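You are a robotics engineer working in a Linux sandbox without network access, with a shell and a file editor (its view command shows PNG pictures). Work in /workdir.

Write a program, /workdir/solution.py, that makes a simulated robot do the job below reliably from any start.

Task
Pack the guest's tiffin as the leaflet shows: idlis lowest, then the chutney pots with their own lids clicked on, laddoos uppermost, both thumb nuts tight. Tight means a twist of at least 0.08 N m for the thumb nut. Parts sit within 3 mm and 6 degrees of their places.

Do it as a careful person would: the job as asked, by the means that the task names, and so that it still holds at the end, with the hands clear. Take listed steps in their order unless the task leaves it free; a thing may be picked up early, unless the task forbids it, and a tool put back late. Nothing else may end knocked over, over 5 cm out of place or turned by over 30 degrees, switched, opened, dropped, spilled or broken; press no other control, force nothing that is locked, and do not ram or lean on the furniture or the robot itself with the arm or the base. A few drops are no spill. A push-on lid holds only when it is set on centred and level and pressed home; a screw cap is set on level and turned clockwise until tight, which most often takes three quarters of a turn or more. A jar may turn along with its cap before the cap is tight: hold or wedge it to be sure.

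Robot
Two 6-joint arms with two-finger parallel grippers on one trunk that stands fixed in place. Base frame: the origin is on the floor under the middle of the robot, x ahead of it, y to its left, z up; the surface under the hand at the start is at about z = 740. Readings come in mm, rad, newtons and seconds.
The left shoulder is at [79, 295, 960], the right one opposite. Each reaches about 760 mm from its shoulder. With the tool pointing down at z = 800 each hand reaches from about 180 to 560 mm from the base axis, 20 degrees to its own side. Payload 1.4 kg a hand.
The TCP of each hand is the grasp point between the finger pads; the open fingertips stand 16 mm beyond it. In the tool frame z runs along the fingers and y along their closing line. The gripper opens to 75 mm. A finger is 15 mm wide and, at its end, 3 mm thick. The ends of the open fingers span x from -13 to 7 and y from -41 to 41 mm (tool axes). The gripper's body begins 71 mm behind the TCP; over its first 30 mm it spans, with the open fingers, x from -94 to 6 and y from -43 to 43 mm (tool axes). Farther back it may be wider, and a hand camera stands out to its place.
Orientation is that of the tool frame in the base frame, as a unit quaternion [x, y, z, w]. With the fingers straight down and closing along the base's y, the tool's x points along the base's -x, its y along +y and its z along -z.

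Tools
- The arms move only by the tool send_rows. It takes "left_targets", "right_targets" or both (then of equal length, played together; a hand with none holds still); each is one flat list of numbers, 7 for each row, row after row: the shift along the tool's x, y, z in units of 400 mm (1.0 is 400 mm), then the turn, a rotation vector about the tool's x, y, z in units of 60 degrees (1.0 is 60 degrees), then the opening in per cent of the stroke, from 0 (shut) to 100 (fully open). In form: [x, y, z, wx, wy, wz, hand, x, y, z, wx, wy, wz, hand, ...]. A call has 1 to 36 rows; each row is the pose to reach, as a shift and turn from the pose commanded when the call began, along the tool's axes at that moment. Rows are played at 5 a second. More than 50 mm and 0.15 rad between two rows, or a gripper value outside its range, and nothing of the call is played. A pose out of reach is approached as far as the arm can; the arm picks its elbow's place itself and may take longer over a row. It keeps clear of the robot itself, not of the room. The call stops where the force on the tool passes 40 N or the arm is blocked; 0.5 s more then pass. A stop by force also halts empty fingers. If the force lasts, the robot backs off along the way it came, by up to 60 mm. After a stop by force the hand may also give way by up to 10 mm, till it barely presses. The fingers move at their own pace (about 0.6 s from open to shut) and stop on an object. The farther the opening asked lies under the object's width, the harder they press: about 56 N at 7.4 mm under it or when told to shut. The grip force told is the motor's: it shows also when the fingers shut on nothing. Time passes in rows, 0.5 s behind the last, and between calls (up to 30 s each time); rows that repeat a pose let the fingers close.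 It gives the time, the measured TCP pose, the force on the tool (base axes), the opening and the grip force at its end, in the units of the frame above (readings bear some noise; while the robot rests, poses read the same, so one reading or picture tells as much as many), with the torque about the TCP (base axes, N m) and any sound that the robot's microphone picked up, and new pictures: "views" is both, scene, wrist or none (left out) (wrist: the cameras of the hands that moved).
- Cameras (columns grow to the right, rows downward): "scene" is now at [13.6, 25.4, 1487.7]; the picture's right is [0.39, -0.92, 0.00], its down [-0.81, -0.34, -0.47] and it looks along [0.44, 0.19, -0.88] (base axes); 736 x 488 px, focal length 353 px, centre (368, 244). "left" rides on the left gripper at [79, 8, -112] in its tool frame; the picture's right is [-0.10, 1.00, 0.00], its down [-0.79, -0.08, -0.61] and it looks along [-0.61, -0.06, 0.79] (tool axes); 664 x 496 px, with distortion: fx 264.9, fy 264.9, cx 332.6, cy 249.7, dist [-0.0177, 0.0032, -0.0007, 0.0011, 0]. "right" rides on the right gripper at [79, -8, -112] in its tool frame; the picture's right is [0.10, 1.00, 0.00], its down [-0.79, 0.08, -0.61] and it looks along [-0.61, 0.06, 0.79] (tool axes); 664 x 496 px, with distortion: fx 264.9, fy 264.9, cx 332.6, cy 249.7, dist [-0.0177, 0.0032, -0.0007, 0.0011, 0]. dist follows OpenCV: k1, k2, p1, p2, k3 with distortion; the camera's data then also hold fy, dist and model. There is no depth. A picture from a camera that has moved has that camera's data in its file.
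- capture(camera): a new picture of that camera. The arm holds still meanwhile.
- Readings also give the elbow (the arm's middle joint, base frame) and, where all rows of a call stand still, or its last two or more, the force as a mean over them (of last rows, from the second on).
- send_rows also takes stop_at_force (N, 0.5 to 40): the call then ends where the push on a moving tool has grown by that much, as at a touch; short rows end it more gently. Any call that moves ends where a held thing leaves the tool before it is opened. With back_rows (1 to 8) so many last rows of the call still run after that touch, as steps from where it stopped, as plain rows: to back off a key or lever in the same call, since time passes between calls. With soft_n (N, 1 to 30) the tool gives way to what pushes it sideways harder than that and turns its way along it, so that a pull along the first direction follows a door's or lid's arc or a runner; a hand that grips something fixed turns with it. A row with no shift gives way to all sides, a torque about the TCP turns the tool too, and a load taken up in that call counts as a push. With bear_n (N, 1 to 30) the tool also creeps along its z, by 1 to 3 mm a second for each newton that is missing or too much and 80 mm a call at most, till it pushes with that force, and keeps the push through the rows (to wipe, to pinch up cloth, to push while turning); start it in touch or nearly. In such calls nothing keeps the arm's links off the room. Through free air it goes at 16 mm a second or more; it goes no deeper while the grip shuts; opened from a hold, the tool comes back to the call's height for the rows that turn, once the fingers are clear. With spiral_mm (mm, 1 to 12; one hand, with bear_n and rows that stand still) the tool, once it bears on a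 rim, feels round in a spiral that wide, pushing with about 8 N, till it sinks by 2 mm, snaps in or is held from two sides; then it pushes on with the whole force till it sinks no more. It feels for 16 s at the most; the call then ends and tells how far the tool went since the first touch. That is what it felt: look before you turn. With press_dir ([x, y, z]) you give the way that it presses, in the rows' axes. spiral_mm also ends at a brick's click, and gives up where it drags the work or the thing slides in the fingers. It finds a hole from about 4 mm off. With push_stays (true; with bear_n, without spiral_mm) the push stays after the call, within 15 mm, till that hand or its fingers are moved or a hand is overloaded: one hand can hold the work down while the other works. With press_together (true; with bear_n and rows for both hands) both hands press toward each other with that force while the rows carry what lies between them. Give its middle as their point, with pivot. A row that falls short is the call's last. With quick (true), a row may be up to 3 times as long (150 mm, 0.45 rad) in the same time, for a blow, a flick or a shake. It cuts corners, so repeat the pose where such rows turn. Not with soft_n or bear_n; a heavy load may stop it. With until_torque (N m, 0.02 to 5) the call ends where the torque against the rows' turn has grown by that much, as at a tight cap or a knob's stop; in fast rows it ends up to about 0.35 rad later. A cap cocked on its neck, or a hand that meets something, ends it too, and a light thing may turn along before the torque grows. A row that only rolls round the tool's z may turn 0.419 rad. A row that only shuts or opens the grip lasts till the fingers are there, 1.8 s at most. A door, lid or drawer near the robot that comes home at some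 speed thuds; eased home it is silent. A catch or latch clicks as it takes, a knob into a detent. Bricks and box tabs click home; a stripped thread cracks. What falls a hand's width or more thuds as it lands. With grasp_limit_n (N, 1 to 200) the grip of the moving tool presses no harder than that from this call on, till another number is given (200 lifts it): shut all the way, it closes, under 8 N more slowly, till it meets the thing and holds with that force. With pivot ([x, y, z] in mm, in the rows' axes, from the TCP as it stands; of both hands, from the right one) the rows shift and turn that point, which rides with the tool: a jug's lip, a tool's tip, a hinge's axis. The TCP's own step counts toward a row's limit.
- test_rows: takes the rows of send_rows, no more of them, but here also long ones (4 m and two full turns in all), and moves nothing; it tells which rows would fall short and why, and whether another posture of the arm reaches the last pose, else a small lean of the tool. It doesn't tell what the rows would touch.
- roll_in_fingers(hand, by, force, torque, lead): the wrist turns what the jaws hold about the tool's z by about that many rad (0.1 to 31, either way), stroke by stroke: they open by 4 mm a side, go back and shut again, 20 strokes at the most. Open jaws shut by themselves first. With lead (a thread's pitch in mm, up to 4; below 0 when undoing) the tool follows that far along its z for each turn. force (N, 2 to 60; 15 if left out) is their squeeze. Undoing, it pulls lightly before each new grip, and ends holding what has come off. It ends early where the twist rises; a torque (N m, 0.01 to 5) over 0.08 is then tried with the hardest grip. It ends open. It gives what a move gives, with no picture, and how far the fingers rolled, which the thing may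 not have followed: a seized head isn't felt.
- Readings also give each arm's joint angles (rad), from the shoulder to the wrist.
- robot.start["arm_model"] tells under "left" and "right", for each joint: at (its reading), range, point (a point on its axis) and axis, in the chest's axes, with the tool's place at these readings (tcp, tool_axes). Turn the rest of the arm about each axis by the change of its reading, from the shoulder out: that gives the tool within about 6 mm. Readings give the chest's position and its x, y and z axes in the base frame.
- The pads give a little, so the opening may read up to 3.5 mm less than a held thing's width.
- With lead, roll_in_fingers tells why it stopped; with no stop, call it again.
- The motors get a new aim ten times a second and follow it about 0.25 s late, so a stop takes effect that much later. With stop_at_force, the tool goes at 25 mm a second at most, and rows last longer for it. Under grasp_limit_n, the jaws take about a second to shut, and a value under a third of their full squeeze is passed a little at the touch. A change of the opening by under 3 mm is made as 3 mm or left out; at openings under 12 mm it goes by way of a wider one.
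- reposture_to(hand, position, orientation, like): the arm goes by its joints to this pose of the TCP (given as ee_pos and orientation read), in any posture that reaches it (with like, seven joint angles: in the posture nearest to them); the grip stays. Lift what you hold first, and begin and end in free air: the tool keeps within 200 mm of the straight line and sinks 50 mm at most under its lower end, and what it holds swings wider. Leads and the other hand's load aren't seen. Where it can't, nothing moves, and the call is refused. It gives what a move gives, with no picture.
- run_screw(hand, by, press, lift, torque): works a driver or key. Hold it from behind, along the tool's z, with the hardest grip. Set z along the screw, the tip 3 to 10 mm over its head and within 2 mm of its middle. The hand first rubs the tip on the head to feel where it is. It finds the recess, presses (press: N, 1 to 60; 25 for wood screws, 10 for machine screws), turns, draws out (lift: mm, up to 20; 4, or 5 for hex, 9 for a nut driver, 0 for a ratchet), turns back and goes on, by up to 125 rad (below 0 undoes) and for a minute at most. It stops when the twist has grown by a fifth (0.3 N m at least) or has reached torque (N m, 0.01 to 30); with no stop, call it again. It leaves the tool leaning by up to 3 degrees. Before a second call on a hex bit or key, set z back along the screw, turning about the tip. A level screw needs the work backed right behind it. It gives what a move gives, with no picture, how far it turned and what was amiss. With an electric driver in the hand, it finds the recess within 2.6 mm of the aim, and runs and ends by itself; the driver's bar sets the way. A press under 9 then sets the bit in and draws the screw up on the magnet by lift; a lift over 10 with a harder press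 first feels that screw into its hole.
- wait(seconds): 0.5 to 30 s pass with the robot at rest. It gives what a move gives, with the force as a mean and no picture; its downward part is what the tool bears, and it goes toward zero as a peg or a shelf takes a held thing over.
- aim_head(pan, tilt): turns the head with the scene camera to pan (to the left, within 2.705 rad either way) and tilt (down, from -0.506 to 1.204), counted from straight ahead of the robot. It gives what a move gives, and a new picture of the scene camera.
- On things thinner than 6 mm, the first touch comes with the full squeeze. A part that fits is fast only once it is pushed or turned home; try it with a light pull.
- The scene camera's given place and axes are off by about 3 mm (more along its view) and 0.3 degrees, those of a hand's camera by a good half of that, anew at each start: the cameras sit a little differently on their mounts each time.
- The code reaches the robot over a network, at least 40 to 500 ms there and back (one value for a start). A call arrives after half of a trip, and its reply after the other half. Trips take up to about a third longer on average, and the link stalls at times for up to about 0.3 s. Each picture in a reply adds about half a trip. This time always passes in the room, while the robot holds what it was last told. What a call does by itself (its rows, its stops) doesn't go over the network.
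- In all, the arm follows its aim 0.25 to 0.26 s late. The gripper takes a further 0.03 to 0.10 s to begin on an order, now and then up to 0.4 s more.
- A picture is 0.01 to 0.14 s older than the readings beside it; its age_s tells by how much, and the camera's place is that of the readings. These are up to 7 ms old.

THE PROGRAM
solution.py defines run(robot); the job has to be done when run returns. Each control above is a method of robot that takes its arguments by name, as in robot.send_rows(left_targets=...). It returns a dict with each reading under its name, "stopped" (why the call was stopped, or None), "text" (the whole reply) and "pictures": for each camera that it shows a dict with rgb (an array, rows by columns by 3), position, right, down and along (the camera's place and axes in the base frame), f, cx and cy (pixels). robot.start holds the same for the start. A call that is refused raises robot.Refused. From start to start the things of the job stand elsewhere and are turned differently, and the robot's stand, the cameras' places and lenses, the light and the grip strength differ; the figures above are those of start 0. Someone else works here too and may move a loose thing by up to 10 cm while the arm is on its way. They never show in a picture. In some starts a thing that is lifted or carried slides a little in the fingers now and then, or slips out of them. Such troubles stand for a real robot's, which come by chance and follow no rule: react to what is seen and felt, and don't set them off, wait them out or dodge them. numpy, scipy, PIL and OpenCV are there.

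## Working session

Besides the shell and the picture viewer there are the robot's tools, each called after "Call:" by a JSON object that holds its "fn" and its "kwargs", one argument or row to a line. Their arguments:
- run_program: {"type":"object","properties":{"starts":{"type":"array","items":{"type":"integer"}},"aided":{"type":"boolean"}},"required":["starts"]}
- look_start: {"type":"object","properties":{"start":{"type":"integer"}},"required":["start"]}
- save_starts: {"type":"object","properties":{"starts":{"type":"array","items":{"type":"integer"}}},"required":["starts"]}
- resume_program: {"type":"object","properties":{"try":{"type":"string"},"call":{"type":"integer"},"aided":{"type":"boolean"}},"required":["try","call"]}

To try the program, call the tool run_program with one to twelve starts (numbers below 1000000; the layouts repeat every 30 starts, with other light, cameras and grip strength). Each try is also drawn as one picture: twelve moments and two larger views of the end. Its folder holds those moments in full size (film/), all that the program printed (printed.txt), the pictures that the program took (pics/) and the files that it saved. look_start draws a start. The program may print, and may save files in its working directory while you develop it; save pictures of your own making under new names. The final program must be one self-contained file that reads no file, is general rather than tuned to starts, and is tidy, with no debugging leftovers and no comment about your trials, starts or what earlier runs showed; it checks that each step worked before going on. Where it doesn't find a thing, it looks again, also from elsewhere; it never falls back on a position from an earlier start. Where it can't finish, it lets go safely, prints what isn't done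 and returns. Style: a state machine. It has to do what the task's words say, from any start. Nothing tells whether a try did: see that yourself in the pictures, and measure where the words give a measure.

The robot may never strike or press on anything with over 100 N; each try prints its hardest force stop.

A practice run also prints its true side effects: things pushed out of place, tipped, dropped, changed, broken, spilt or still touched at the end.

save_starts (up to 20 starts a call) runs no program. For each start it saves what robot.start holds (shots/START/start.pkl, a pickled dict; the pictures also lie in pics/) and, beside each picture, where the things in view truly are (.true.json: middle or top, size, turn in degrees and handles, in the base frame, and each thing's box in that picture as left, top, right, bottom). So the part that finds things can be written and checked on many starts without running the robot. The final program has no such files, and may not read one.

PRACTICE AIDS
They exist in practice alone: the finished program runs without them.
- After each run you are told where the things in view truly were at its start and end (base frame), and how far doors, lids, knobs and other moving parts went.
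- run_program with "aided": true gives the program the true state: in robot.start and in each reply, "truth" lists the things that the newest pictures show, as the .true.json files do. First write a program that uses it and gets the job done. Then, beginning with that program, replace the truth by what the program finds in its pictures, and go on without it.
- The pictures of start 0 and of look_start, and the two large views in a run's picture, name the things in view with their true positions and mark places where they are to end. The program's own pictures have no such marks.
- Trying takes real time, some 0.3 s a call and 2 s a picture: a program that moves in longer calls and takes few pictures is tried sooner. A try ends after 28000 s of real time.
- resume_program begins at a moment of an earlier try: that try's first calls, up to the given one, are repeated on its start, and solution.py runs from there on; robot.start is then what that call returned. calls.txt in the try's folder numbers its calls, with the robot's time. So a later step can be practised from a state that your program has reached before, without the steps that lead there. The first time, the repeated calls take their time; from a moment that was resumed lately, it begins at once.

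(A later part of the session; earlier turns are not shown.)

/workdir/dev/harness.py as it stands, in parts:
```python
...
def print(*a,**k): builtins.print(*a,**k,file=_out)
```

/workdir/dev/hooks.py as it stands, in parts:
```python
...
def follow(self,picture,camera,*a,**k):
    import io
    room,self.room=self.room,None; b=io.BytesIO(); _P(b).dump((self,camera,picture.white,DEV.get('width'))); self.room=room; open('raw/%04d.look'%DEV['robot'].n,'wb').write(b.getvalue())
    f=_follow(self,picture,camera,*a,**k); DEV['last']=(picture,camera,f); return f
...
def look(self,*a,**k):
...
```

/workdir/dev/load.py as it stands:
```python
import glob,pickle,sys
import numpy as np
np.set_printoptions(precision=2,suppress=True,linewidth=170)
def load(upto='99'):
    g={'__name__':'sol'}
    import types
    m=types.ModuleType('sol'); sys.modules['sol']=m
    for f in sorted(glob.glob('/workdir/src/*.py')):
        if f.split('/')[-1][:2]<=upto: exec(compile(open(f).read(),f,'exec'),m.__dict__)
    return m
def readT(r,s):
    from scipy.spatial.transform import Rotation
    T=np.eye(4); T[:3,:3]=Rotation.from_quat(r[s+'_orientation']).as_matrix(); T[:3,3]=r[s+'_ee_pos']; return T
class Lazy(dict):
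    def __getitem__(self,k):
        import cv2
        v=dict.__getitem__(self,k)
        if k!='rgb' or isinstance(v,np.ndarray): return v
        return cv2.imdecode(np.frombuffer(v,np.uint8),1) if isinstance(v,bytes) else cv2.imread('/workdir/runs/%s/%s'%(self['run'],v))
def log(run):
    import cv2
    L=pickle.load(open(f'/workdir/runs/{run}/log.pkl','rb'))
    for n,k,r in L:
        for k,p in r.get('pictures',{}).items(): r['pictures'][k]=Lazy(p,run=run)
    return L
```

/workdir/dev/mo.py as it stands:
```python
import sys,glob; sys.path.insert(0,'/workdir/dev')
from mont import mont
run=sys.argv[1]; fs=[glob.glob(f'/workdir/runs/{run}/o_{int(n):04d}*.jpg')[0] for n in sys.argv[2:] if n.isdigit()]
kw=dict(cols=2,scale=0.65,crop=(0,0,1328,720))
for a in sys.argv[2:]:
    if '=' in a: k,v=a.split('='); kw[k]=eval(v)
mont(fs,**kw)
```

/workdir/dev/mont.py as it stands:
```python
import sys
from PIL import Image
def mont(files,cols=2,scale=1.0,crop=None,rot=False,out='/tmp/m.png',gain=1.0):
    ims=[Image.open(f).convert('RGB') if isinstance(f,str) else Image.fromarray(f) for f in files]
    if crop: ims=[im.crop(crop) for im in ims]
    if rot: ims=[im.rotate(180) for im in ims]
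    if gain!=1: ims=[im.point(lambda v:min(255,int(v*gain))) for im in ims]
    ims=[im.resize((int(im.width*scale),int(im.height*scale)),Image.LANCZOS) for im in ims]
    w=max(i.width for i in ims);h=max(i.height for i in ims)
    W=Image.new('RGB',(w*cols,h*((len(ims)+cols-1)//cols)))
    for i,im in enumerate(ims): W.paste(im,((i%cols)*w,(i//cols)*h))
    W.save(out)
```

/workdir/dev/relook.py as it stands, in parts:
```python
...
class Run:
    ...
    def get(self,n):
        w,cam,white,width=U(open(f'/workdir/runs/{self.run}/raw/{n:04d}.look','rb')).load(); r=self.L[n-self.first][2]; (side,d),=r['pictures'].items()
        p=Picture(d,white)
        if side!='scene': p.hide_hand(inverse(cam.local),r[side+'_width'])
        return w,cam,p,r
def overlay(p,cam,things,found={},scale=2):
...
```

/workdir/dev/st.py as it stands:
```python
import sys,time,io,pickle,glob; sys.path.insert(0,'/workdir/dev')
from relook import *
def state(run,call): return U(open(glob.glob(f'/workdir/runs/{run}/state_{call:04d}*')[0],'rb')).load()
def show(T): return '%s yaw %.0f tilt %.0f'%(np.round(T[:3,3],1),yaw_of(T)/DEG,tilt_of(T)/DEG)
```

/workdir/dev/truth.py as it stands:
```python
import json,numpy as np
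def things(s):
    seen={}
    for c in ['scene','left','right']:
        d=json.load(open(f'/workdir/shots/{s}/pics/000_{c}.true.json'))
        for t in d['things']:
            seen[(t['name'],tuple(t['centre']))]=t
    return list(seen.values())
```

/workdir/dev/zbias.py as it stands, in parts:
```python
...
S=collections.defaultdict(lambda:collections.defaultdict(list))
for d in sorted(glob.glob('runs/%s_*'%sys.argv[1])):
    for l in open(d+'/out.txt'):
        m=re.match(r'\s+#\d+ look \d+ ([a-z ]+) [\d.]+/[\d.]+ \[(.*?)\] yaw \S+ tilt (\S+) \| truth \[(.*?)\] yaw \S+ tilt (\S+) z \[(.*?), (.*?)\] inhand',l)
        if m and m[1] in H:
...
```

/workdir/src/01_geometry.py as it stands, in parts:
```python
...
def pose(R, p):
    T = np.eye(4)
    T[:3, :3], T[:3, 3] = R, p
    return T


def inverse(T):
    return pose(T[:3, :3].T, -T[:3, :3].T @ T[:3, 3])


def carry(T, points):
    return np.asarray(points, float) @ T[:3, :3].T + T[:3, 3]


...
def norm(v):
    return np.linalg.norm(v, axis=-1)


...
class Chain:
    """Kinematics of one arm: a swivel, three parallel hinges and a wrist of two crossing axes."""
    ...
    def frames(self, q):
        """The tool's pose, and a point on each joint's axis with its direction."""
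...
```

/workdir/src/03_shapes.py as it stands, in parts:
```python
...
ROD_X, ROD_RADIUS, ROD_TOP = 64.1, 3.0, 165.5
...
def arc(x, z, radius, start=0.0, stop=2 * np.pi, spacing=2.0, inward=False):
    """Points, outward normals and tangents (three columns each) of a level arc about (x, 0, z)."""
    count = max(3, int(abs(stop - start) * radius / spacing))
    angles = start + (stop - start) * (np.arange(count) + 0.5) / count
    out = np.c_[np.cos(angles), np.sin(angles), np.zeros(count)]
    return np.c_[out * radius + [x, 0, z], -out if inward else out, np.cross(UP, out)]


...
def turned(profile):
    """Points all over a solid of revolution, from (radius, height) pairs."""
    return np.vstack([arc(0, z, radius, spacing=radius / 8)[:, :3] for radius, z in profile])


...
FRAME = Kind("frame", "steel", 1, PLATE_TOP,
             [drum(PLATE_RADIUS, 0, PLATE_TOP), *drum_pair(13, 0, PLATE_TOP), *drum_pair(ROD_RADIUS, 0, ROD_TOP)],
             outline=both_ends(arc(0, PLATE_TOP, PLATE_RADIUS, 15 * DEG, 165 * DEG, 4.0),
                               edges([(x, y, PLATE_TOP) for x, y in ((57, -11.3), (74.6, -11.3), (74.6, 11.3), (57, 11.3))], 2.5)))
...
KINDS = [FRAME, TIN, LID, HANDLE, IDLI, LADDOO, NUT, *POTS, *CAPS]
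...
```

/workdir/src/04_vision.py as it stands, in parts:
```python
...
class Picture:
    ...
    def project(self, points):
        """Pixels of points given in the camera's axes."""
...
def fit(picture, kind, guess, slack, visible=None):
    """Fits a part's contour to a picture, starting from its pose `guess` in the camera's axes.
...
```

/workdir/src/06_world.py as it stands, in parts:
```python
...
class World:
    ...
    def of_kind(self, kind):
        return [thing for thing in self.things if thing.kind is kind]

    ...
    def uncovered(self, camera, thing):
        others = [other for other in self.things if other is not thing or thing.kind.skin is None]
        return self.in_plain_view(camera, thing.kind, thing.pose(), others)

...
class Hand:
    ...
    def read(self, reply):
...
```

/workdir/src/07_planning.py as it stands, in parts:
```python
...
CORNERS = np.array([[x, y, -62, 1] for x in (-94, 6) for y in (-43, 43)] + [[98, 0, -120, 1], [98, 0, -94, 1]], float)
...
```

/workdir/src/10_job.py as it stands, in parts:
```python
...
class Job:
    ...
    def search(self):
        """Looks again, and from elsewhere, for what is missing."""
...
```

```bash
cd /workdir && export OMP_NUM_THREADS=1; cat > /tmp/a.py <<'E'
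import sys,glob; sys.path.insert(0,'/workdir/dev')
from relook import *
np.set_printoptions(precision=1,suppress=True,linewidth=170)
for run,a,b in (('026_start52',288,293),('026_start50',251,256),('026_start50',260,265),('026_start44',214,220),('026_start56',178,184)):
    L=log(run); print(run)
    for n in range(a,b+1):
        name,kw,r=L[n]; side='left' if 'left_targets' in kw else 'right'
        rows=np.array(kw[side+'_targets']).reshape(-1,7)
        R=Rotation.from_quat(r[side+'_orientation']).as_matrix()
        print(n,side,len(rows),np.array(r[side+'_ee_pos']),'F',np.array(r[side+'_ft_force']),'z-axis',R[:,2].round(2).tolist(),'y',R[:,1].round(2).tolist(),'last shift',R@rows[-1,:3]*400)
E
python3 /tmp/a.py; python3 dev/mo.py 026_start52 287 293 "crop=(0,0,1328,700)" scale=0.5 cols=2; cp /tmp/m.png /tmp/m1.png;  python3 dev/mo.py 026_start50 250 259 "crop=(0,0,1328,700)" scale=0.5 cols=2; python3 -c "
import cv2,numpy as np
cv2.imwrite('/tmp/m.png',np.vstack([cv2.imread('/tmp/m1.png'),cv2.imread('/tmp/m.png')]))"
```

```text
026_start52
288 right 9 [607.5 -87.  761.7] F [-4.7 -3.7 -0.1] z-axis [0.32, 0.2, -0.93] y [-0.8, -0.47, -0.38] last shift [ -2.4   3.  -32.3]
289 right 3 [605.5 -86.7 759. ] F [1.1 0.  1.1] z-axis [0.32, 0.2, -0.93] y [-0.8, -0.47, -0.37] last shift [-1.4  0.1 -1.8]
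290 right 5 [606.3 -86.1 755.5] F [ 0.3 -0.6  1.5] z-axis [0.33, 0.2, -0.92] y [-0.79, -0.47, -0.38] last shift [ 1.2 -0.4 -3.2]
291 right 25 [542.2 -90.6 751.5] F [ 5.4  3.3 -3.6] z-axis [0.35, 0.2, -0.92] y [-0.79, -0.47, -0.4] last shift [-70.1  -5.3  -2.9]
292 right 10 [539.1 -91.8 789.3] F [ 0.8  0.2 -0.8] z-axis [0.34, 0.2, -0.92] y [-0.79, -0.47, -0.39] last shift [ 5.5  0.7 42.6]
293 right 1 [539.2 -91.9 789.4] F [ 1.5 -0.1 -1.7] z-axis [0.34, 0.2, -0.92] y [-0.79, -0.47, -0.39] last shift [0. 0. 0.]
026_start50
251 left 9 [731.1 384.1 774.3] F [-0.4 -0.6  0.8] z-axis [0.7, 0.19, -0.69] y [-0.65, -0.24, -0.72] last shift [ -3.1   2.  -31.8]
252 left 3 [731.1 383.8 770.5] F [-4.3 -1.1  2.2] z-axis [0.69, 0.19, -0.7] y [-0.65, -0.24, -0.72] last shift [-0.  -0.1 -2.5]
253 left 5 [731.7 383.9 769.6] F [-3.9  0.2  0.8] z-axis [0.7, 0.18, -0.69] y [-0.65, -0.24, -0.72] last shift [ 0.5 -0.3 -2.6]
254 left 26 [671.4 348.  757.2] F [1.8 0.2 2. ] z-axis [0.69, 0.19, -0.7] y [-0.66, -0.25, -0.71] last shift [-56.7 -41.4  -0.6]
255 left 10 [671.5 347.6 793.9] F [ 1.2  0.4 -1.8] z-axis [0.68, 0.19, -0.7] y [-0.66, -0.25, -0.71] last shift [-0.8  2.2 37. ]
256 left 1 [671.5 347.6 793.9] F [ 1.1  0.  -2.1] z-axis [0.68, 0.19, -0.7] y [-0.66, -0.25, -0.71] last shift [0. 0. 0.]
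026_start50
260 left 9 [721.6 376.5 775.5] F [-1.4 -0.4  1.4] z-axis [0.63, 0.16, -0.76] y [-0.72, -0.25, -0.65] last shift [ -2.2   1.1 -32. ]
261 left 3 [721.  376.8 771.2] F [ 2.1 -0.5 -2.1] z-axis [0.62, 0.16, -0.77] y [-0.72, -0.26, -0.64] last shift [-0.4  0.2 -2.9]
262 left 5 [721.5 377.1 769.6] F [-1.3 -1.1  0.7] z-axis [0.63, 0.16, -0.76] y [-0.72, -0.26, -0.64] last shift [ 0.6 -0.1 -2.2]
263 left 26 [668.1 340.2 767.2] F [ 0.3  1.6 -3.1] z-axis [0.64, 0.17, -0.75] y [-0.71, -0.25, -0.66] last shift [-57.2 -40.6  -2.9]
264 left 10 [664.3 339.8 802.5] F [ 1.   0.  -1.8] z-axis [0.63, 0.17, -0.76] y [-0.71, -0.25, -0.65] last shift [ 2.3  1.3 46.4]
265 left 1 [664.3 339.8 802.6] F [ 0.5  0.9 -1.2] z-axis [0.63, 0.17, -0.76] y [-0.71, -0.26, -0.65] last shift [0. 0. 0.]
026_start44
214 left 9 [701.1 377.2 760.5] F [-0.4 -0.2  1. ] z-axis [0.58, 0.19, -0.8] y [-0.78, -0.15, -0.6] last shift [ -1.7   1.6 -32.6]
215 left 3 [699.7 376.9 755. ] F [-3.1 -0.8  0.5] z-axis [0.57, 0.19, -0.8] y [-0.79, -0.16, -0.6] last shift [ 0.   0.1 -2.1]
216 left 3 [702.1 376.9 757.2] F [-3.2  0.   1.4] z-axis [0.57, 0.19, -0.8] y [-0.78, -0.15, -0.6] last shift [1.  0.1 1.8]
217 left 5 [702.1 376.9 755.3] F [ 0.3 -0.8  0.6] z-axis [0.57, 0.19, -0.8] y [-0.78, -0.15, -0.6] last shift [-0.6 -0.3 -4.6]
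218 left 26 [651.  341.4 752.8] F [ 6.8  2.5 -4.3] z-axis [0.59, 0.21, -0.78] y [-0.77, -0.16, -0.62] last shift [-55.9 -41.9  -2.5]
219 left 10 [647.1 341.4 788.9] F [-0.1 -1.3 -1.3] z-axis [0.58, 0.2, -0.79] y [-0.78, -0.16, -0.61] last shift [ 4.   3.2 45.5]
220 left 1 [646.9 340.9 788.7] F [ 0.5 -0.5 -1.8] z-axis [0.58, 0.2, -0.79] y [-0.78, -0.16, -0.61] last shift [0. 0. 0.]
026_start56
178 left 1 [551.5 -14.7 772.2] F [-2.3  1.2 -0.7] z-axis [0.54, -0.22, -0.81] y [0.4, 0.92, 0.02] last shift [0. 0. 0.]
179 left 6 [561.8 -20.2 759.4] F [-3.3  2.3  0.4] z-axis [0.55, -0.22, -0.81] y [0.4, 0.92, 0.02] last shift [ 10.5  -4.6 -13.3]
180 left 3 [562.1 -20.2 759.3] F [-2.6  1.2  1. ] z-axis [0.54, -0.22, -0.81] y [0.4, 0.92, 0.02] last shift [ 0.2  0.9 -0.7]
181 left 3 [563.1 -19.3 758.9] F [-1.9  0.8  0.1] z-axis [0.54, -0.22, -0.81] y [0.4, 0.92, 0.02] last shift [ 0.4  1.4 -0.6]
182 left 3 [561.7 -18.2 756.2] F [ 0.5 -0.5 -0.1] z-axis [0.53, -0.22, -0.82] y [0.4, 0.92, 0.02] last shift [-0.2  1.  -0.3]
183 left 3 [561.7 -18.  756.2] F [ 0.9 -0.6  0.1] z-axis [0.53, -0.22, -0.82] y [0.4, 0.92, 0.02] last shift [0.7 0.2 1.7]
184 left 3 [560.7 -17.8 753.7] F [-9.5  5.1  1.1] z-axis [0.53, -0.22, -0.82] y [0.4, 0.92, 0.02] last shift [0.7 0.2 1.7]
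```

View /tmp/m.png

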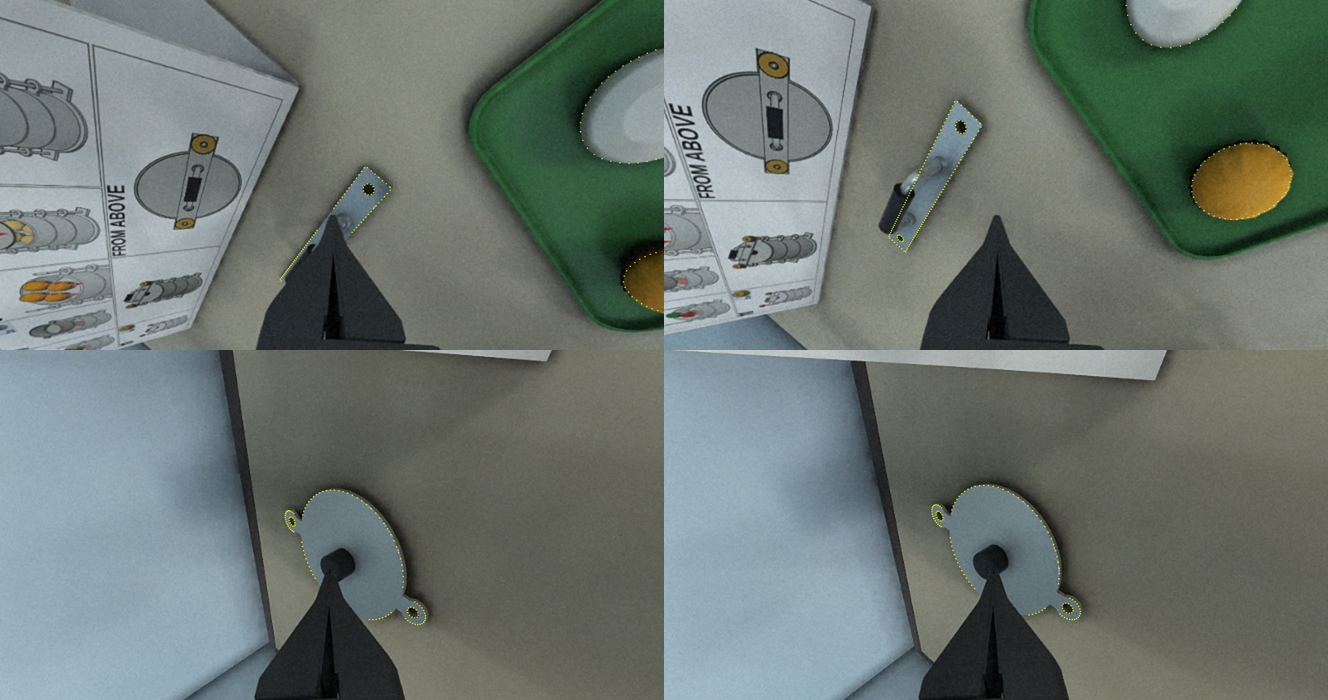

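```bash
cd /workdir && export OMP_NUM_THREADS=1; cat > /tmp/a.py <<'E'
import sys,glob; sys.path.insert(0,'/workdir/dev')
from st import *
np.set_printoptions(precision=1,suppress=True,linewidth=170)
L=log('026_start33'); job=state('026_start33',51); arm=job.arms[1]
for n in range(53,66):
    name,kw,r=L[n]; T=pose(Rotation.from_quat(r['right_orientation']).as_matrix(),r['right_ee_pos'])
    C=(T@CORNERS.T)[:3].T; q=np.array(r['right_joint angles'])[Chain.MOVING]; _,P,A=arm.chain.frames(q)
    print(n,T[:3,3],'z',T[:3,2].round(2).tolist(),'x',T[:3,0].round(2).tolist(),'corners minx',C[:,0].min().round(),C[np.argmin(C[:,0])],'joints',P[2:5].round().tolist(),'body' in r['text'])
E
python3 /tmp/a.py; grep -h "robot's body" runs/02[1-6]_*/out.txt | wc -l; grep -l "robot's body" runs/0*/out.txt; sed -n '/#67 == recover/,/#95/p' runs/026_start33/out.txt | grep -E "plan|Setback|reach" | cut -c1-160; cat dev/dry30.py
```

```text
53 [218.1 -62.9 811.2] z [0.02, 0.54, -0.84] x [-0.06, -0.84, -0.54] corners minx 174.0 [173.6 -99.  860.7] joints [[82.0, -274.0, 1224.0], [196.0, -142.0, 1041.0], [241.0, -90.0, 993.0]] False
54 [218.1 -62.8 811.2] z [0.02, 0.54, -0.84] x [-0.06, -0.84, -0.54] corners minx 174.0 [173.6 -98.9 860.7] joints [[82.0, -274.0, 1224.0], [196.0, -142.0, 1041.0], [241.0, -90.0, 993.0]] False
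55 [219.4 -59.7 804.7] z [0.02, 0.55, -0.83] x [-0.06, -0.83, -0.55] corners minx 175.0 [174.7 -96.2 853.6] joints [[88.0, -267.0, 1223.0], [196.0, -141.0, 1033.0], [241.0, -88.0, 986.0]] True
56 [219.4 -59.7 804.7] z [0.02, 0.55, -0.83] x [-0.06, -0.83, -0.55] corners minx 175.0 [174.7 -96.2 853.6] joints [[88.0, -267.0, 1223.0], [196.0, -141.0, 1034.0], [241.0, -88.0, 986.0]] False
57 [218.6 -57.7 798.4] z [0.02, 0.55, -0.84] x [-0.06, -0.83, -0.55] corners minx 174.0 [174.1 -94.  847.7] joints [[93.0, -261.0, 1222.0], [196.0, -139.0, 1027.0], [240.0, -86.0, 980.0]] False
58 [218.4 -55.8 793.3] z [0.02, 0.55, -0.84] x [-0.06, -0.83, -0.55] corners minx 174.0 [174.1 -92.2 842.7] joints [[97.0, -256.0, 1221.0], [197.0, -137.0, 1022.0], [241.0, -84.0, 975.0]] False
59 [217.5 -53.5 789.3] z [0.01, 0.55, -0.83] x [-0.06, -0.83, -0.55] corners minx 173.0 [173.4 -90.1 838.7] joints [[100.0, -251.0, 1220.0], [196.0, -135.0, 1018.0], [240.0, -82.0, 971.0]] False
60 [217.5 -53.5 789.3] z [0.01, 0.55, -0.83] x [-0.06, -0.83, -0.55] corners minx 173.0 [173.4 -90.1 838.7] joints [[100.0, -251.0, 1220.0], [196.0, -135.0, 1018.0], [240.0, -82.0, 971.0]] True
61 [217.5 -53.5 789.3] z [0.01, 0.55, -0.83] x [-0.06, -0.83, -0.55] corners minx 173.0 [173.4 -90.1 838.7] joints [[100.0, -251.0, 1220.0], [196.0, -135.0, 1018.0], [240.0, -82.0, 971.0]] True
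62 [217.  -52.7 789.4] z [0.02, 0.55, -0.84] x [-0.06, -0.83, -0.55] corners minx 173.0 [172.8 -89.3 838.8] joints [[100.0, -251.0, 1220.0], [195.0, -135.0, 1018.0], [239.0, -81.0, 970.0]] True
63 [217.2 -51.3 783.4] z [0.01, 0.55, -0.83] x [-0.06, -0.83, -0.55] corners minx 173.0 [173.  -87.9 832.8] joints [[105.0, -245.0, 1219.0], [196.0, -133.0, 1012.0], [240.0, -79.0, 965.0]] False
64 [217.2 -51.4 783.5] z [0.01, 0.55, -0.83] x [-0.06, -0.83, -0.55] corners minx 173.0 [173.  -88.  832.9] joints [[105.0, -245.0, 1219.0], [196.0, -133.0, 1012.0], [240.0, -79.0, 965.0]] True
65 [217.6 -48.6 776.4] z [0.01, 0.55, -0.84] x [-0.06, -0.83, -0.55] corners minx 174.0 [173.7 -85.1 826. ] joints [[111.0, -237.0, 1217.0], [197.0, -130.0, 1005.0], [240.0, -76.0, 958.0]] False
5
runs/016_start0/out.txt
runs/016_start2/out.txt
runs/017_start0/out.txt
runs/026_start33/out.txt
   plan right red pot lid [222.4 -40.9 740.1] yaw 0.1 tilt 0.0 pitch 45 to [490.  45. 740.] yaw 0.0 tilt 0.0 1.2s
# plan the whole job from truth for the given layouts
import sys,time; sys.path.insert(0,'/workdir/dev')
from load import *; import load as LD; sol=LD.load(); from sol import *
from truth import things
NAMES={'tiffin frame':FRAME,'tiffin tin':TIN,'tiffin lid':LID,'tiffin handle':HANDLE,'small idli':IDLI,'laddoo':LADDOO,'thumb nut':NUT,'green chutney pot':POTS[0],'red chutney pot':POTS[1],'green pot lid':CAPS[0],'red pot lid':CAPS[1]}
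SHORT={'frame':'F','tin':'T','idli':'i','laddoo':'d','lid':'L','handle':'H','thumb nut':'n','green pot':'gp','red pot':'rp','green pot lid':'gc','red pot lid':'rc'}
class R: pass
def made(s,off=0):
    r=R(); r.start=pickle.load(open(f'/workdir/shots/{s}/start.pkl','rb')); job=Job(r); w=job.world
    for t in things(s):
        k=NAMES.get(t['name']); th=next((m for m in w.missing if m.kind is k),None)
        if th: w.missing.remove(th); w.things.append(th); th.local=pose(rot_z(t['yaw']*DEG),[*t['centre'][:2],k.floor])
    p=job.head.picture(r.start); w.discover(p,job.head.camera,w.missing,0.6) if w.missing else 0
    w.room.take_in(p,job.head.camera.pose()); w.room.bare|=~plan_view(p,job.head.camera.pose(),745)[1]&(PLAN[...,0]>200)&(PLAN[...,0]<640)&(PLAN[...,1]<640); w.room.work_out(w.things)
    for a in job.arms: a.linkage.errors=a.linkage.errors.copy(); a.linkage.errors[3]=off*DEG
    return job
def dry(job):
    import os
    o=[]; t0=time.time()
    for n in range(45):
        st=job.step
        if st is None or (os.environ.get('N') and job.steps.index(st)>int(os.environ['N'])): break
        if not st.done and not job.supply(): o.append('(no %s)'%SHORT[st.kind.name]); job.steps.remove(st); job.steps[:]=[s for s in job.steps if s.base is not st]; job.loose_nuts[:]=[s for s in job.loose_nuts if s is not st]; continue
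        try: s=job.choose()
        except Setback as e: o.append('SETBACK %s'%e); break
        m=job.move
        if s==job.tighten:
            seat=st.target()[:3,3]+(NUT_SEAT-st.place[2,3])*UP
            o.append('s%d'%max(len(plan_stroke(a,Clutter(job.world,[st.thing]),seat)) for a in job.arms)); job.loose_nuts.remove(st); continue
        if s==job.drag: o.append('DRAG-'+SHORT[m.thing.kind.name]); m.thing.local=m.spot; continue
        if s!=job.fetch: continue
        T=m.spot if m.spot is not None else st.target()
        c=Transfer(m.arm,job.world,[m.thing],T).cost
        o.append('%s%s:%s%.0f/%.0f'%('' if m.spot is None else '*' if T[2,3]<742 else '+',SHORT[m.thing.kind.name],m.arm.side[0],pitch_of(m.grasp)/DEG,c)+('@%d,%d,%d'%(*T[:2,3],round(yaw_of(T)/DEG)) if m.thing.kind is FRAME else ''))
        if m.spot is not None or st.base is None: m.thing.local=T
        else: m.thing.parent=st.base.thing; m.thing.local=st.place
        if m.spot is None: st.thing=m.thing; st.done=True
    return ' '.join(o)+' %.0fs'%(time.time()-t0)
if __name__=='__main__':
    for a in sys.argv[1:]:
        s,*off=a.split(':'); print(a,dry(made(int(s),float(off[0]) if off else 0)),flush=True)
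```

```bash
cd /workdir && export OMP_NUM_THREADS=1; for r in 30 37 44 50 52; do echo $r $(awk '/== put_in.*thumb nut/{f=1;printf "| "} /== check|== recover/{f=0} f&&/ look /{printf "%s ",$1}' runs/026_start$r/out.txt); done; cat > /tmp/a.py <<'E'
import sys,re; sys.path.insert(0,'/workdir/dev')
from relook import *
out=[]
for s in (30,37,44,50,52):
  run='026_start%d'%s; R=Run(run); txt=open(f'/workdir/runs/{run}/out.txt').read()
  ms=re.findall(r'== put_in step \d+ thumb nut\n\s+#(\d+) look.*?\n(?:.*?\n)*?\s+#(\d+) look',txt)
  row=[]
  for m in ms[:2]:
   for n in map(int,m):
    w,cam,p,r=R.get(n); w.follow(p,cam); th=[t for t in w.things if t.held][0]; fr=w.of_kind(FRAME)[0]
    tops=carry(fr.pose(),[[ROD_X,0,ROD_TOP],[-ROD_X,0,ROD_TOP]]); k=np.argmin(norm(tops-th.pose()[:3,3])); top=tops[k]
    c=p.project(carry(inverse(cam.pose()),top)).astype(int); S=4
    im=overlay(p,cam,[th],scale=S)
    for a in p.project(carry(inverse(cam.pose()),top+arc(0,0,3,spacing=1.6)[:,:3])): cv2.circle(im,tuple(((a+.5)*S*16).astype(int)-8),10,(0,255,0),-1,cv2.LINE_AA,4)
    row.append(im[S*(c[1]-30):S*(c[1]+35),S*(c[0]-40):S*(c[0]+40)])
  row+=[row[0]*0]*(4-len(row)); out.append(np.hstack(row))
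cv2.imwrite('/tmp/m.png',np.vstack(out)[:,:,::-1])
E
python3 /tmp/a.py
```

```text
30 | #306 #308 #310 #312 | #334 #336 #340 #344 #349
37 | #339 #341 #345 #349 #352 #354 #356 #358 #362 #366 #371 #373 #375 #377 #381 #383 #385 #387 #389 #391 #394 #396 #398 #400 | #425 #427 #431 #434 #439 #441 #443 #445 #449 #451 #453 | #476 #478 #482 #484 #486 #488 #490 #494 #498 #503 #505 #507 #509 #513 #516 #518 #520 #522 #524 #528 #530 #532 #534 #536 | | #574 #576 #580 #582 #584 #586 #588 #592 #596 #601
44 | #343 #345 #349 #353 #357 | #383 #385 #389 #393 #398
50 | #351 #353 #355 | #376 #378 #382 #384
52 | #359 #361 #365 #367 #369 | #392 #394 #398 #402 #407
```

View /tmp/m.png

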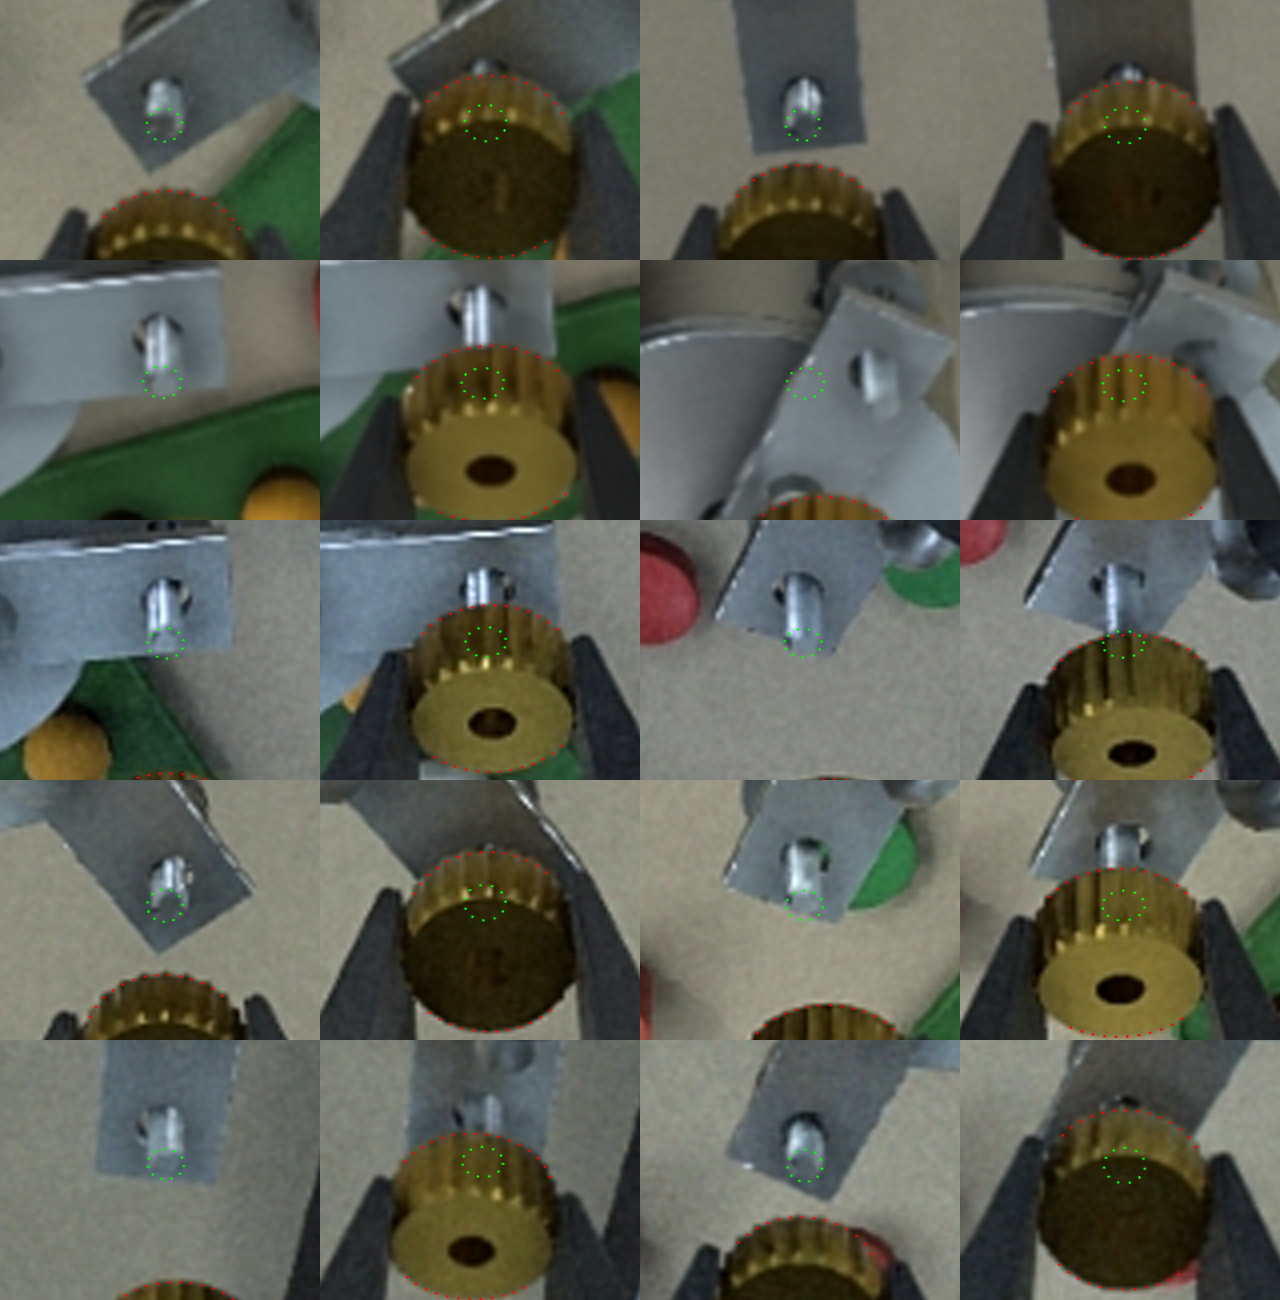

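```bash
cd /workdir && export OMP_NUM_THREADS=1; cat > dev/ba6.py <<'E'
# range bias of round parts: held looks with truth heights, and close looks at loose ones
import sys,glob,re,os; sys.path.insert(0,'/workdir/dev')
from relook import *
np.set_printoptions(precision=2,suppress=True,linewidth=170)
name=sys.argv[1]; kind={k.name:k for k in KINDS}[name]; C=[]
for d in sorted(glob.glob('runs/%s_*'%os.environ.get('B','026'))):
    run=d.split('/')[1]; R=None; cnt=0
    for l in open(d+'/out.txt'):
        if '==' in l: cnt=0; st=l.split()[2]
        m=re.match(r'\s+#(\d+) look \d+ %s \d\S+ \[(.*?)\] (.*)'%name,l)
        if not m or st not in ('fetch','put_in'): continue
        cnt+=1
        if cnt>3: continue
        R=R or Run(run); n=int(m[1]); w,cam,p,r=R.get(n); p.rgb=None; w.follow(p,cam)
        th=min(w.of_kind(kind),key=lambda t:norm(t.pose()[:3,3]-np.array(m[2].split(),float)))
        if th.held:
            t=re.search(r'z \[(.*?), (.*?)\]',l)
            if not t or 'truth' not in l: continue
            z=(float(t[1])+float(t[2]))/2-kind.height/2
            if abs(z-th.pose()[2,3])>5: continue
        else: z=th.pose()[2,3]
        placed,slack=w.slack(cam,th); slack=slack+np.diag([0,0,0,9,9,9.]); C.append((p,placed,slack,w.uncovered(cam,th),cam.pose(),z,th.held,run,n)); w.belief.P=None
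held=np.array([c[6] for c in C]); print(len(C),held.sum())
def ev(v):
    k=replace(kind,skin=turned(v)); E=[]
    for p,placed,slack,vis,lens,z,h,run,n in C:
        f=fit(p,k,placed,slack,vis)
        E.append([(lens@f.placed)[2,3]-z,f.support,f.scatter] if f else [0,0,0])
    e=np.array(E); print(v,'held',e[held].mean(axis=0),'sd %.2f'%e[held,0].std(),'| loose',e[~held].mean(axis=0),'sd %.2f'%e[~held,0].std(),flush=True); return e
for v in eval(sys.argv[2]): e=ev(v)
if len(sys.argv)>3:
    for c,x in zip(C,e): print(c[7][-2:],c[8],c[6],x)
E
python3 dev/ba6.py "thumb nut" "[[(11.3,1.4),(11.5,11.5)],[(11.5,1.4),(11.7,11.5)],[(11.6,1.0),(11.6,11.5)],[(11.6,0.6),(11.6,11.3)],[(11.8,1.4),(11.8,11)],[(11.3,0.3),(11.7,1.4),(11.7,10.6),(11.2,11.7)],[(11.8,1.0),(11.5,11.7)]]"
```

```text
64 28
[(11.3, 1.4), (11.5, 11.5)] held [1.13 0.99 0.21] sd 0.92 | loose [0.16 0.94 0.32] sd 1.10
[(11.5, 1.4), (11.7, 11.5)] held [0.   0.99 0.22] sd 1.05 | loose [-0.9   0.94  0.32] sd 1.20
[(11.6, 1.0), (11.6, 11.5)] held [-0.5   0.99  0.22] sd 0.98 | loose [-1.23  0.91  0.33] sd 1.24
[(11.6, 0.6), (11.6, 11.3)] held [-0.6   0.98  0.21] sd 1.01 | loose [-1.29  0.91  0.33] sd 1.25
[(11.8, 1.4), (11.8, 11)] held [-0.06  0.98  0.22] sd 1.13 | loose [-1.14  0.95  0.32] sd 1.35
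[(11.3, 0.3), (11.7, 1.4), (11.7, 10.6), (11.2, 11.7)] held [0.08 0.99 0.21] sd 0.82 | loose [-0.61  0.96  0.3 ] sd 0.99
[(11.8, 1.0), (11.5, 11.7)] held [-1.23  0.99  0.21] sd 0.99 | loose [-1.81  0.9   0.34] sd 1.24
```

```bash
cd /workdir && export OMP_NUM_THREADS=1; cat dev/nut.py; ls runs/026_start50 | grep -v -E "^o_|^state_"; python3 dev/nut.py 026_start50 | cut -c1-170 | tail -32
```

```text
import pickle,sys,re,numpy as np
from scipy.spatial.transform import Rotation as Ro
np.set_printoptions(precision=2,suppress=True,linewidth=170)
run=sys.argv[1]; a=int(sys.argv[2]) if len(sys.argv)>2 else 0; b=int(sys.argv[3]) if len(sys.argv)>3 else 9999
log=pickle.load(open(f'runs/{run}/log.pkl','rb'))
def yaw(r,s): R=Ro.from_quat(r[s+'_orientation']).as_matrix(); return np.degrees(np.arctan2(R[1,1],R[0,1]))
line=None
for n,(name,kw,r) in enumerate(log):
    if not a<=n<=b: continue
    if 'until_torque' in kw:
        s='left' if 'left_targets' in kw else 'right'; p=log[n-1][2]
        line='#%d %s rows %d turned %.0f  Tz %.2f->%.2f F %s w %.1f %s dt %.1f'%(n,s[0],len(kw[s+'_targets'])//7,(yaw(p,s)-yaw(r,s))%360,p[s+'_ft_torque'][2],r[s+'_ft_torque'][2],np.array(r[s+'_ft_force']),r[s+'_width'],(r['stopped'] or '')[11:18],r['clock']-p['clock'])
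    elif line and r.get('pictures') and 'truth' in r:
        T=r['truth']; print(line,'|',*['nut %s y%d z%s'%(t['centre'],t['yaw'],t['foot_top_z']) for t in T if t['name']=='thumb nut'],*['fr %s %d'%(t['centre'][:2],t['yaw']) for t in T if t['name']=='tiffin frame'],*['h %s t%s'%(t['foot_top_z'],t['tilt']) for t in T if t['name']=='tiffin handle']); line=None
if line: print(line)
calls.txt
film
film.png
log.pkl
out.txt
pics
printed.txt
raw
solution.py
#556 r rows 17 turned 109  Tz 0.02->0.05 F [ 0.5 -0.3  0.3] w 22.9  dt 6.8 | nut [306.0, 33.0, 901.0] y40 z[895.0, 907.0] fr [312.0, -31.0] -85 h [890.0, 933.0] t0
#563 r rows 17 turned 89  Tz 0.06->-0.04 F [-1.1 -0.9  0.5] w 22.9 row 14  dt 5.0 | nut [306.0, 33.0, 901.0] y40 z[895.0, 907.0] fr [312.0, -31.0] -85 h [890.0, 933.0] t0
#575 r rows 23 turned 150  Tz 0.08->0.04 F [-1.4 -1.  -2.4] w 22.7  dt 9.3 | nut [306.0, 33.0, 901.0] y40 z[895.0, 907.0] fr [312.0, -31.0] -85 h [890.0, 933.0] t0
#582 r rows 23 turned 150  Tz -0.06->0.04 F [-0.7 -1.9 -0.8] w 22.7  dt 8.0 | nut [307.0, 33.0, 901.0] y40 z[895.0, 907.0] fr [312.0, -31.0] -85 h [890.0, 933.0] t0
#588 r rows 23 turned 150  Tz 0.07->0.12 F [-2.8 -5.9 -1.8] w 22.7  dt 7.3 | nut [307.0, 32.0, 901.0] y40 z[895.0, 907.0] fr [312.0, -31.0] -86 h [890.0, 933.0] t0
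#594 r rows 23 turned 150  Tz -0.01->0.05 F [-0.5 -1.8 -1.8] w 22.7  dt 8.7 | nut [307.0, 32.0, 901.0] y40 z[895.0, 907.0] fr [312.0, -31.0] -86 h [890.0, 933.0] t0
#599 r rows 23 turned 150  Tz -0.03->0.06 F [-0.6 -1.8 -0.7] w 22.7  dt 7.9 | nut [307.0, 32.0, 901.0] y40 z[895.0, 907.0] fr [312.0, -31.0] -86 h [890.0, 933.0] t0
#605 r rows 23 turned 150  Tz 0.01->0.08 F [-1.1 -1.5 -1. ] w 22.7  dt 7.3 | nut [307.0, 32.0, 901.0] y39 z[895.0, 907.0] fr [312.0, -31.0] -86 h [890.0, 933.0] t0
#611 r rows 23 turned 150  Tz -0.01->0.02 F [-0.1  0.  -1.5] w 22.7  dt 7.2 | nut [307.0, 32.0, 901.0] y39 z[895.0, 907.0] fr [312.0, -32.0] -86 h [890.0, 933.0] t0
#616 r rows 23 turned 150  Tz -0.04->0.02 F [-1.8 -2.4 -1.9] w 22.7  dt 7.3 | nut [308.0, 32.0, 901.0] y39 z[895.0, 907.0] fr [312.0, -32.0] -86 h [890.0, 933.0] t0
#623 r rows 23 turned 150  Tz -0.02->0.09 F [-0.8 -3.1 -2.7] w 22.7  dt 8.8 | nut [308.0, 32.0, 901.0] y39 z[895.0, 907.0] fr [312.0, -32.0] -86 h [890.0, 933.0] t0
#629 r rows 23 turned 150  Tz 0.05->0.05 F [-0.6 -1.7 -1.9] w 22.7  dt 8.4 | nut [308.0, 32.0, 901.0] y39 z[895.0, 907.0] fr [312.0, -32.0] -86 h [890.0, 933.0] t0
#636 r rows 23 turned 150  Tz 0.01->0.01 F [ 1.8  0.5 -0.8] w 22.7  dt 9.3 | nut [308.0, 31.0, 901.0] y39 z[895.0, 907.0] fr [312.0, -32.0] -87 h [890.0, 933.0] t0
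#642 r rows 23 turned 150  Tz -0.06->0.07 F [-0.5 -1.4 -1.6] w 22.7  dt 7.6 | nut [309.0, 31.0, 901.0] y38 z[895.0, 907.0] fr [312.0, -33.0] -87 h [890.0, 933.0] t0
#647 r rows 23 turned 149  Tz -0.02->0.01 F [-2.  -1.4 -1.1] w 22.7  dt 8.0 | nut [309.0, 31.0, 901.0] y38 z[895.0, 907.0] fr [312.0, -33.0] -87 h [890.0, 933.0] t0
#653 r rows 23 turned 150  Tz 0.01->0.11 F [-1.8 -4.5 -3.8] w 22.7  dt 8.4 | nut [309.0, 31.0, 901.0] y38 z[895.0, 907.0] fr [312.0, -33.0] -87 h [890.0, 933.0] t0
#658 r rows 23 turned 62  Tz 0.06->-0.02 F [-1.8 -0.5 -0.9] w 22.7 row 10  dt 4.7 | nut [309.0, 31.0, 901.0] y38 z[895.0, 907.0] fr [312.0, -33.0] -87 h [890.0, 933.0] t0
#664 r rows 23 turned 2  Tz 0.04->-0.04 F [-2.1 -0.6  0.1] w 22.7 row 3 ( dt 1.5 | nut [309.0, 31.0, 901.0] y38 z[895.0, 907.0] fr [312.0, -33.0] -87 h [890.0, 933.0] t0
#671 r rows 23 turned 2  Tz -0.05->-0.09 F [-1.5 -1.  -1.4] w 22.7 row 3 ( dt 1.5 | nut [309.0, 31.0, 901.0] y38 z[895.0, 907.0] fr [312.0, -33.0] -87 h [890.0, 933.0] t0
#678 r rows 23 turned 2  Tz -0.01->-0.10 F [-3.3 -1.9 -0.9] w 22.7 row 3 ( dt 1.5 | nut [309.0, 31.0, 901.0] y38 z[895.0, 907.0] fr [312.0, -33.0] -87 h [890.0, 933.0] t0
#684 r rows 23 turned 93  Tz -0.02->-0.18 F [-1.6 -0.9 -1.1] w 22.7 row 16  dt 5.2 | nut [310.0, 31.0, 901.0] y37 z[895.0, 907.0] fr [312.0, -33.0] -88 h [890.0, 933.0] t
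#691 r rows 23 turned 3  Tz -0.06->-0.06 F [-0.1 -0.6 -1.6] w 22.7 row 3 ( dt 1.5 | nut [310.0, 31.0, 901.0] y37 z[895.0, 907.0] fr [312.0, -33.0] -88 h [890.0, 933.0] t0
#697 r rows 23 turned 2  Tz 0.04->-0.11 F [-3.2 -1.7 -1.1] w 22.7 row 3 ( dt 1.4 | nut [310.0, 31.0, 901.0] y37 z[895.0, 907.0] fr [312.0, -33.0] -89 h [890.0, 933.0] t0
#704 r rows 23 turned 3  Tz 0.02->-0.07 F [-1.6 -0.2 -0.6] w 22.7 row 3 ( dt 1.5 | nut [311.0, 31.0, 901.0] y36 z[895.0, 907.0] fr [312.0, -33.0] -89 h [890.0, 933.0] t0
#711 r rows 23 turned 3  Tz 0.01->-0.08 F [-2.3 -1.5 -1.7] w 22.7 row 3 ( dt 1.5 | nut [311.0, 31.0, 901.0] y36 z[895.0, 907.0] fr [312.0, -33.0] -89 h [890.0, 933.0] t0
#717 r rows 23 turned 3  Tz -0.04->-0.05 F [-1.9 -0.9  0.3] w 22.7 row 3 ( dt 1.5 | nut [311.0, 31.0, 901.0] y36 z[895.0, 907.0] fr [312.0, -33.0] -89 h [890.0, 933.0] t0
#723 r rows 23 turned 3  Tz 0.07->-0.06 F [-2.1 -1.7 -0.9] w 22.7 row 3 ( dt 1.5 | nut [311.0, 31.0, 901.0] y36 z[895.0, 907.0] fr [312.0, -33.0] -89 h [890.0, 933.0] t0
#729 r rows 23 turned 3  Tz 0.05->-0.15 F [-4.3 -0.7 -2.3] w 22.7 row 3 ( dt 1.5 | nut [311.0, 31.0, 901.0] y36 z[895.0, 907.0] fr [312.0, -33.0] -89 h [890.0, 933.0] t0
#735 r rows 23 turned 3  Tz -0.02->-0.08 F [-2.1 -0.4 -1. ] w 22.7 row 3 ( dt 1.5 | nut [311.0, 31.0, 901.0] y36 z[895.0, 907.0] fr [312.0, -33.0] -89 h [890.0, 933.0] t0
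#741 r rows 23 turned 3  Tz -0.07->-0.06 F [-2.2 -0.6  0.4] w 22.7 row 3 ( dt 1.7 | nut [311.0, 31.0, 901.0] y36 z[895.0, 907.0] fr [312.0, -33.0] -89 h [890.0, 933.0] t0
#747 r rows 23 turned 3  Tz -0.02->-0.01 F [-0.9  0.1  0.2] w 22.7 row 3 ( dt 1.5 | nut [311.0, 31.0, 901.0] y36 z[895.0, 907.0] fr [312.0, -33.0] -89 h [890.0, 933.0] t0
#753 r rows 23 turned 3  Tz -0.03->-0.08 F [-1.6 -1.7 -0.2] w 22.7 row 3 ( dt 1.6
```

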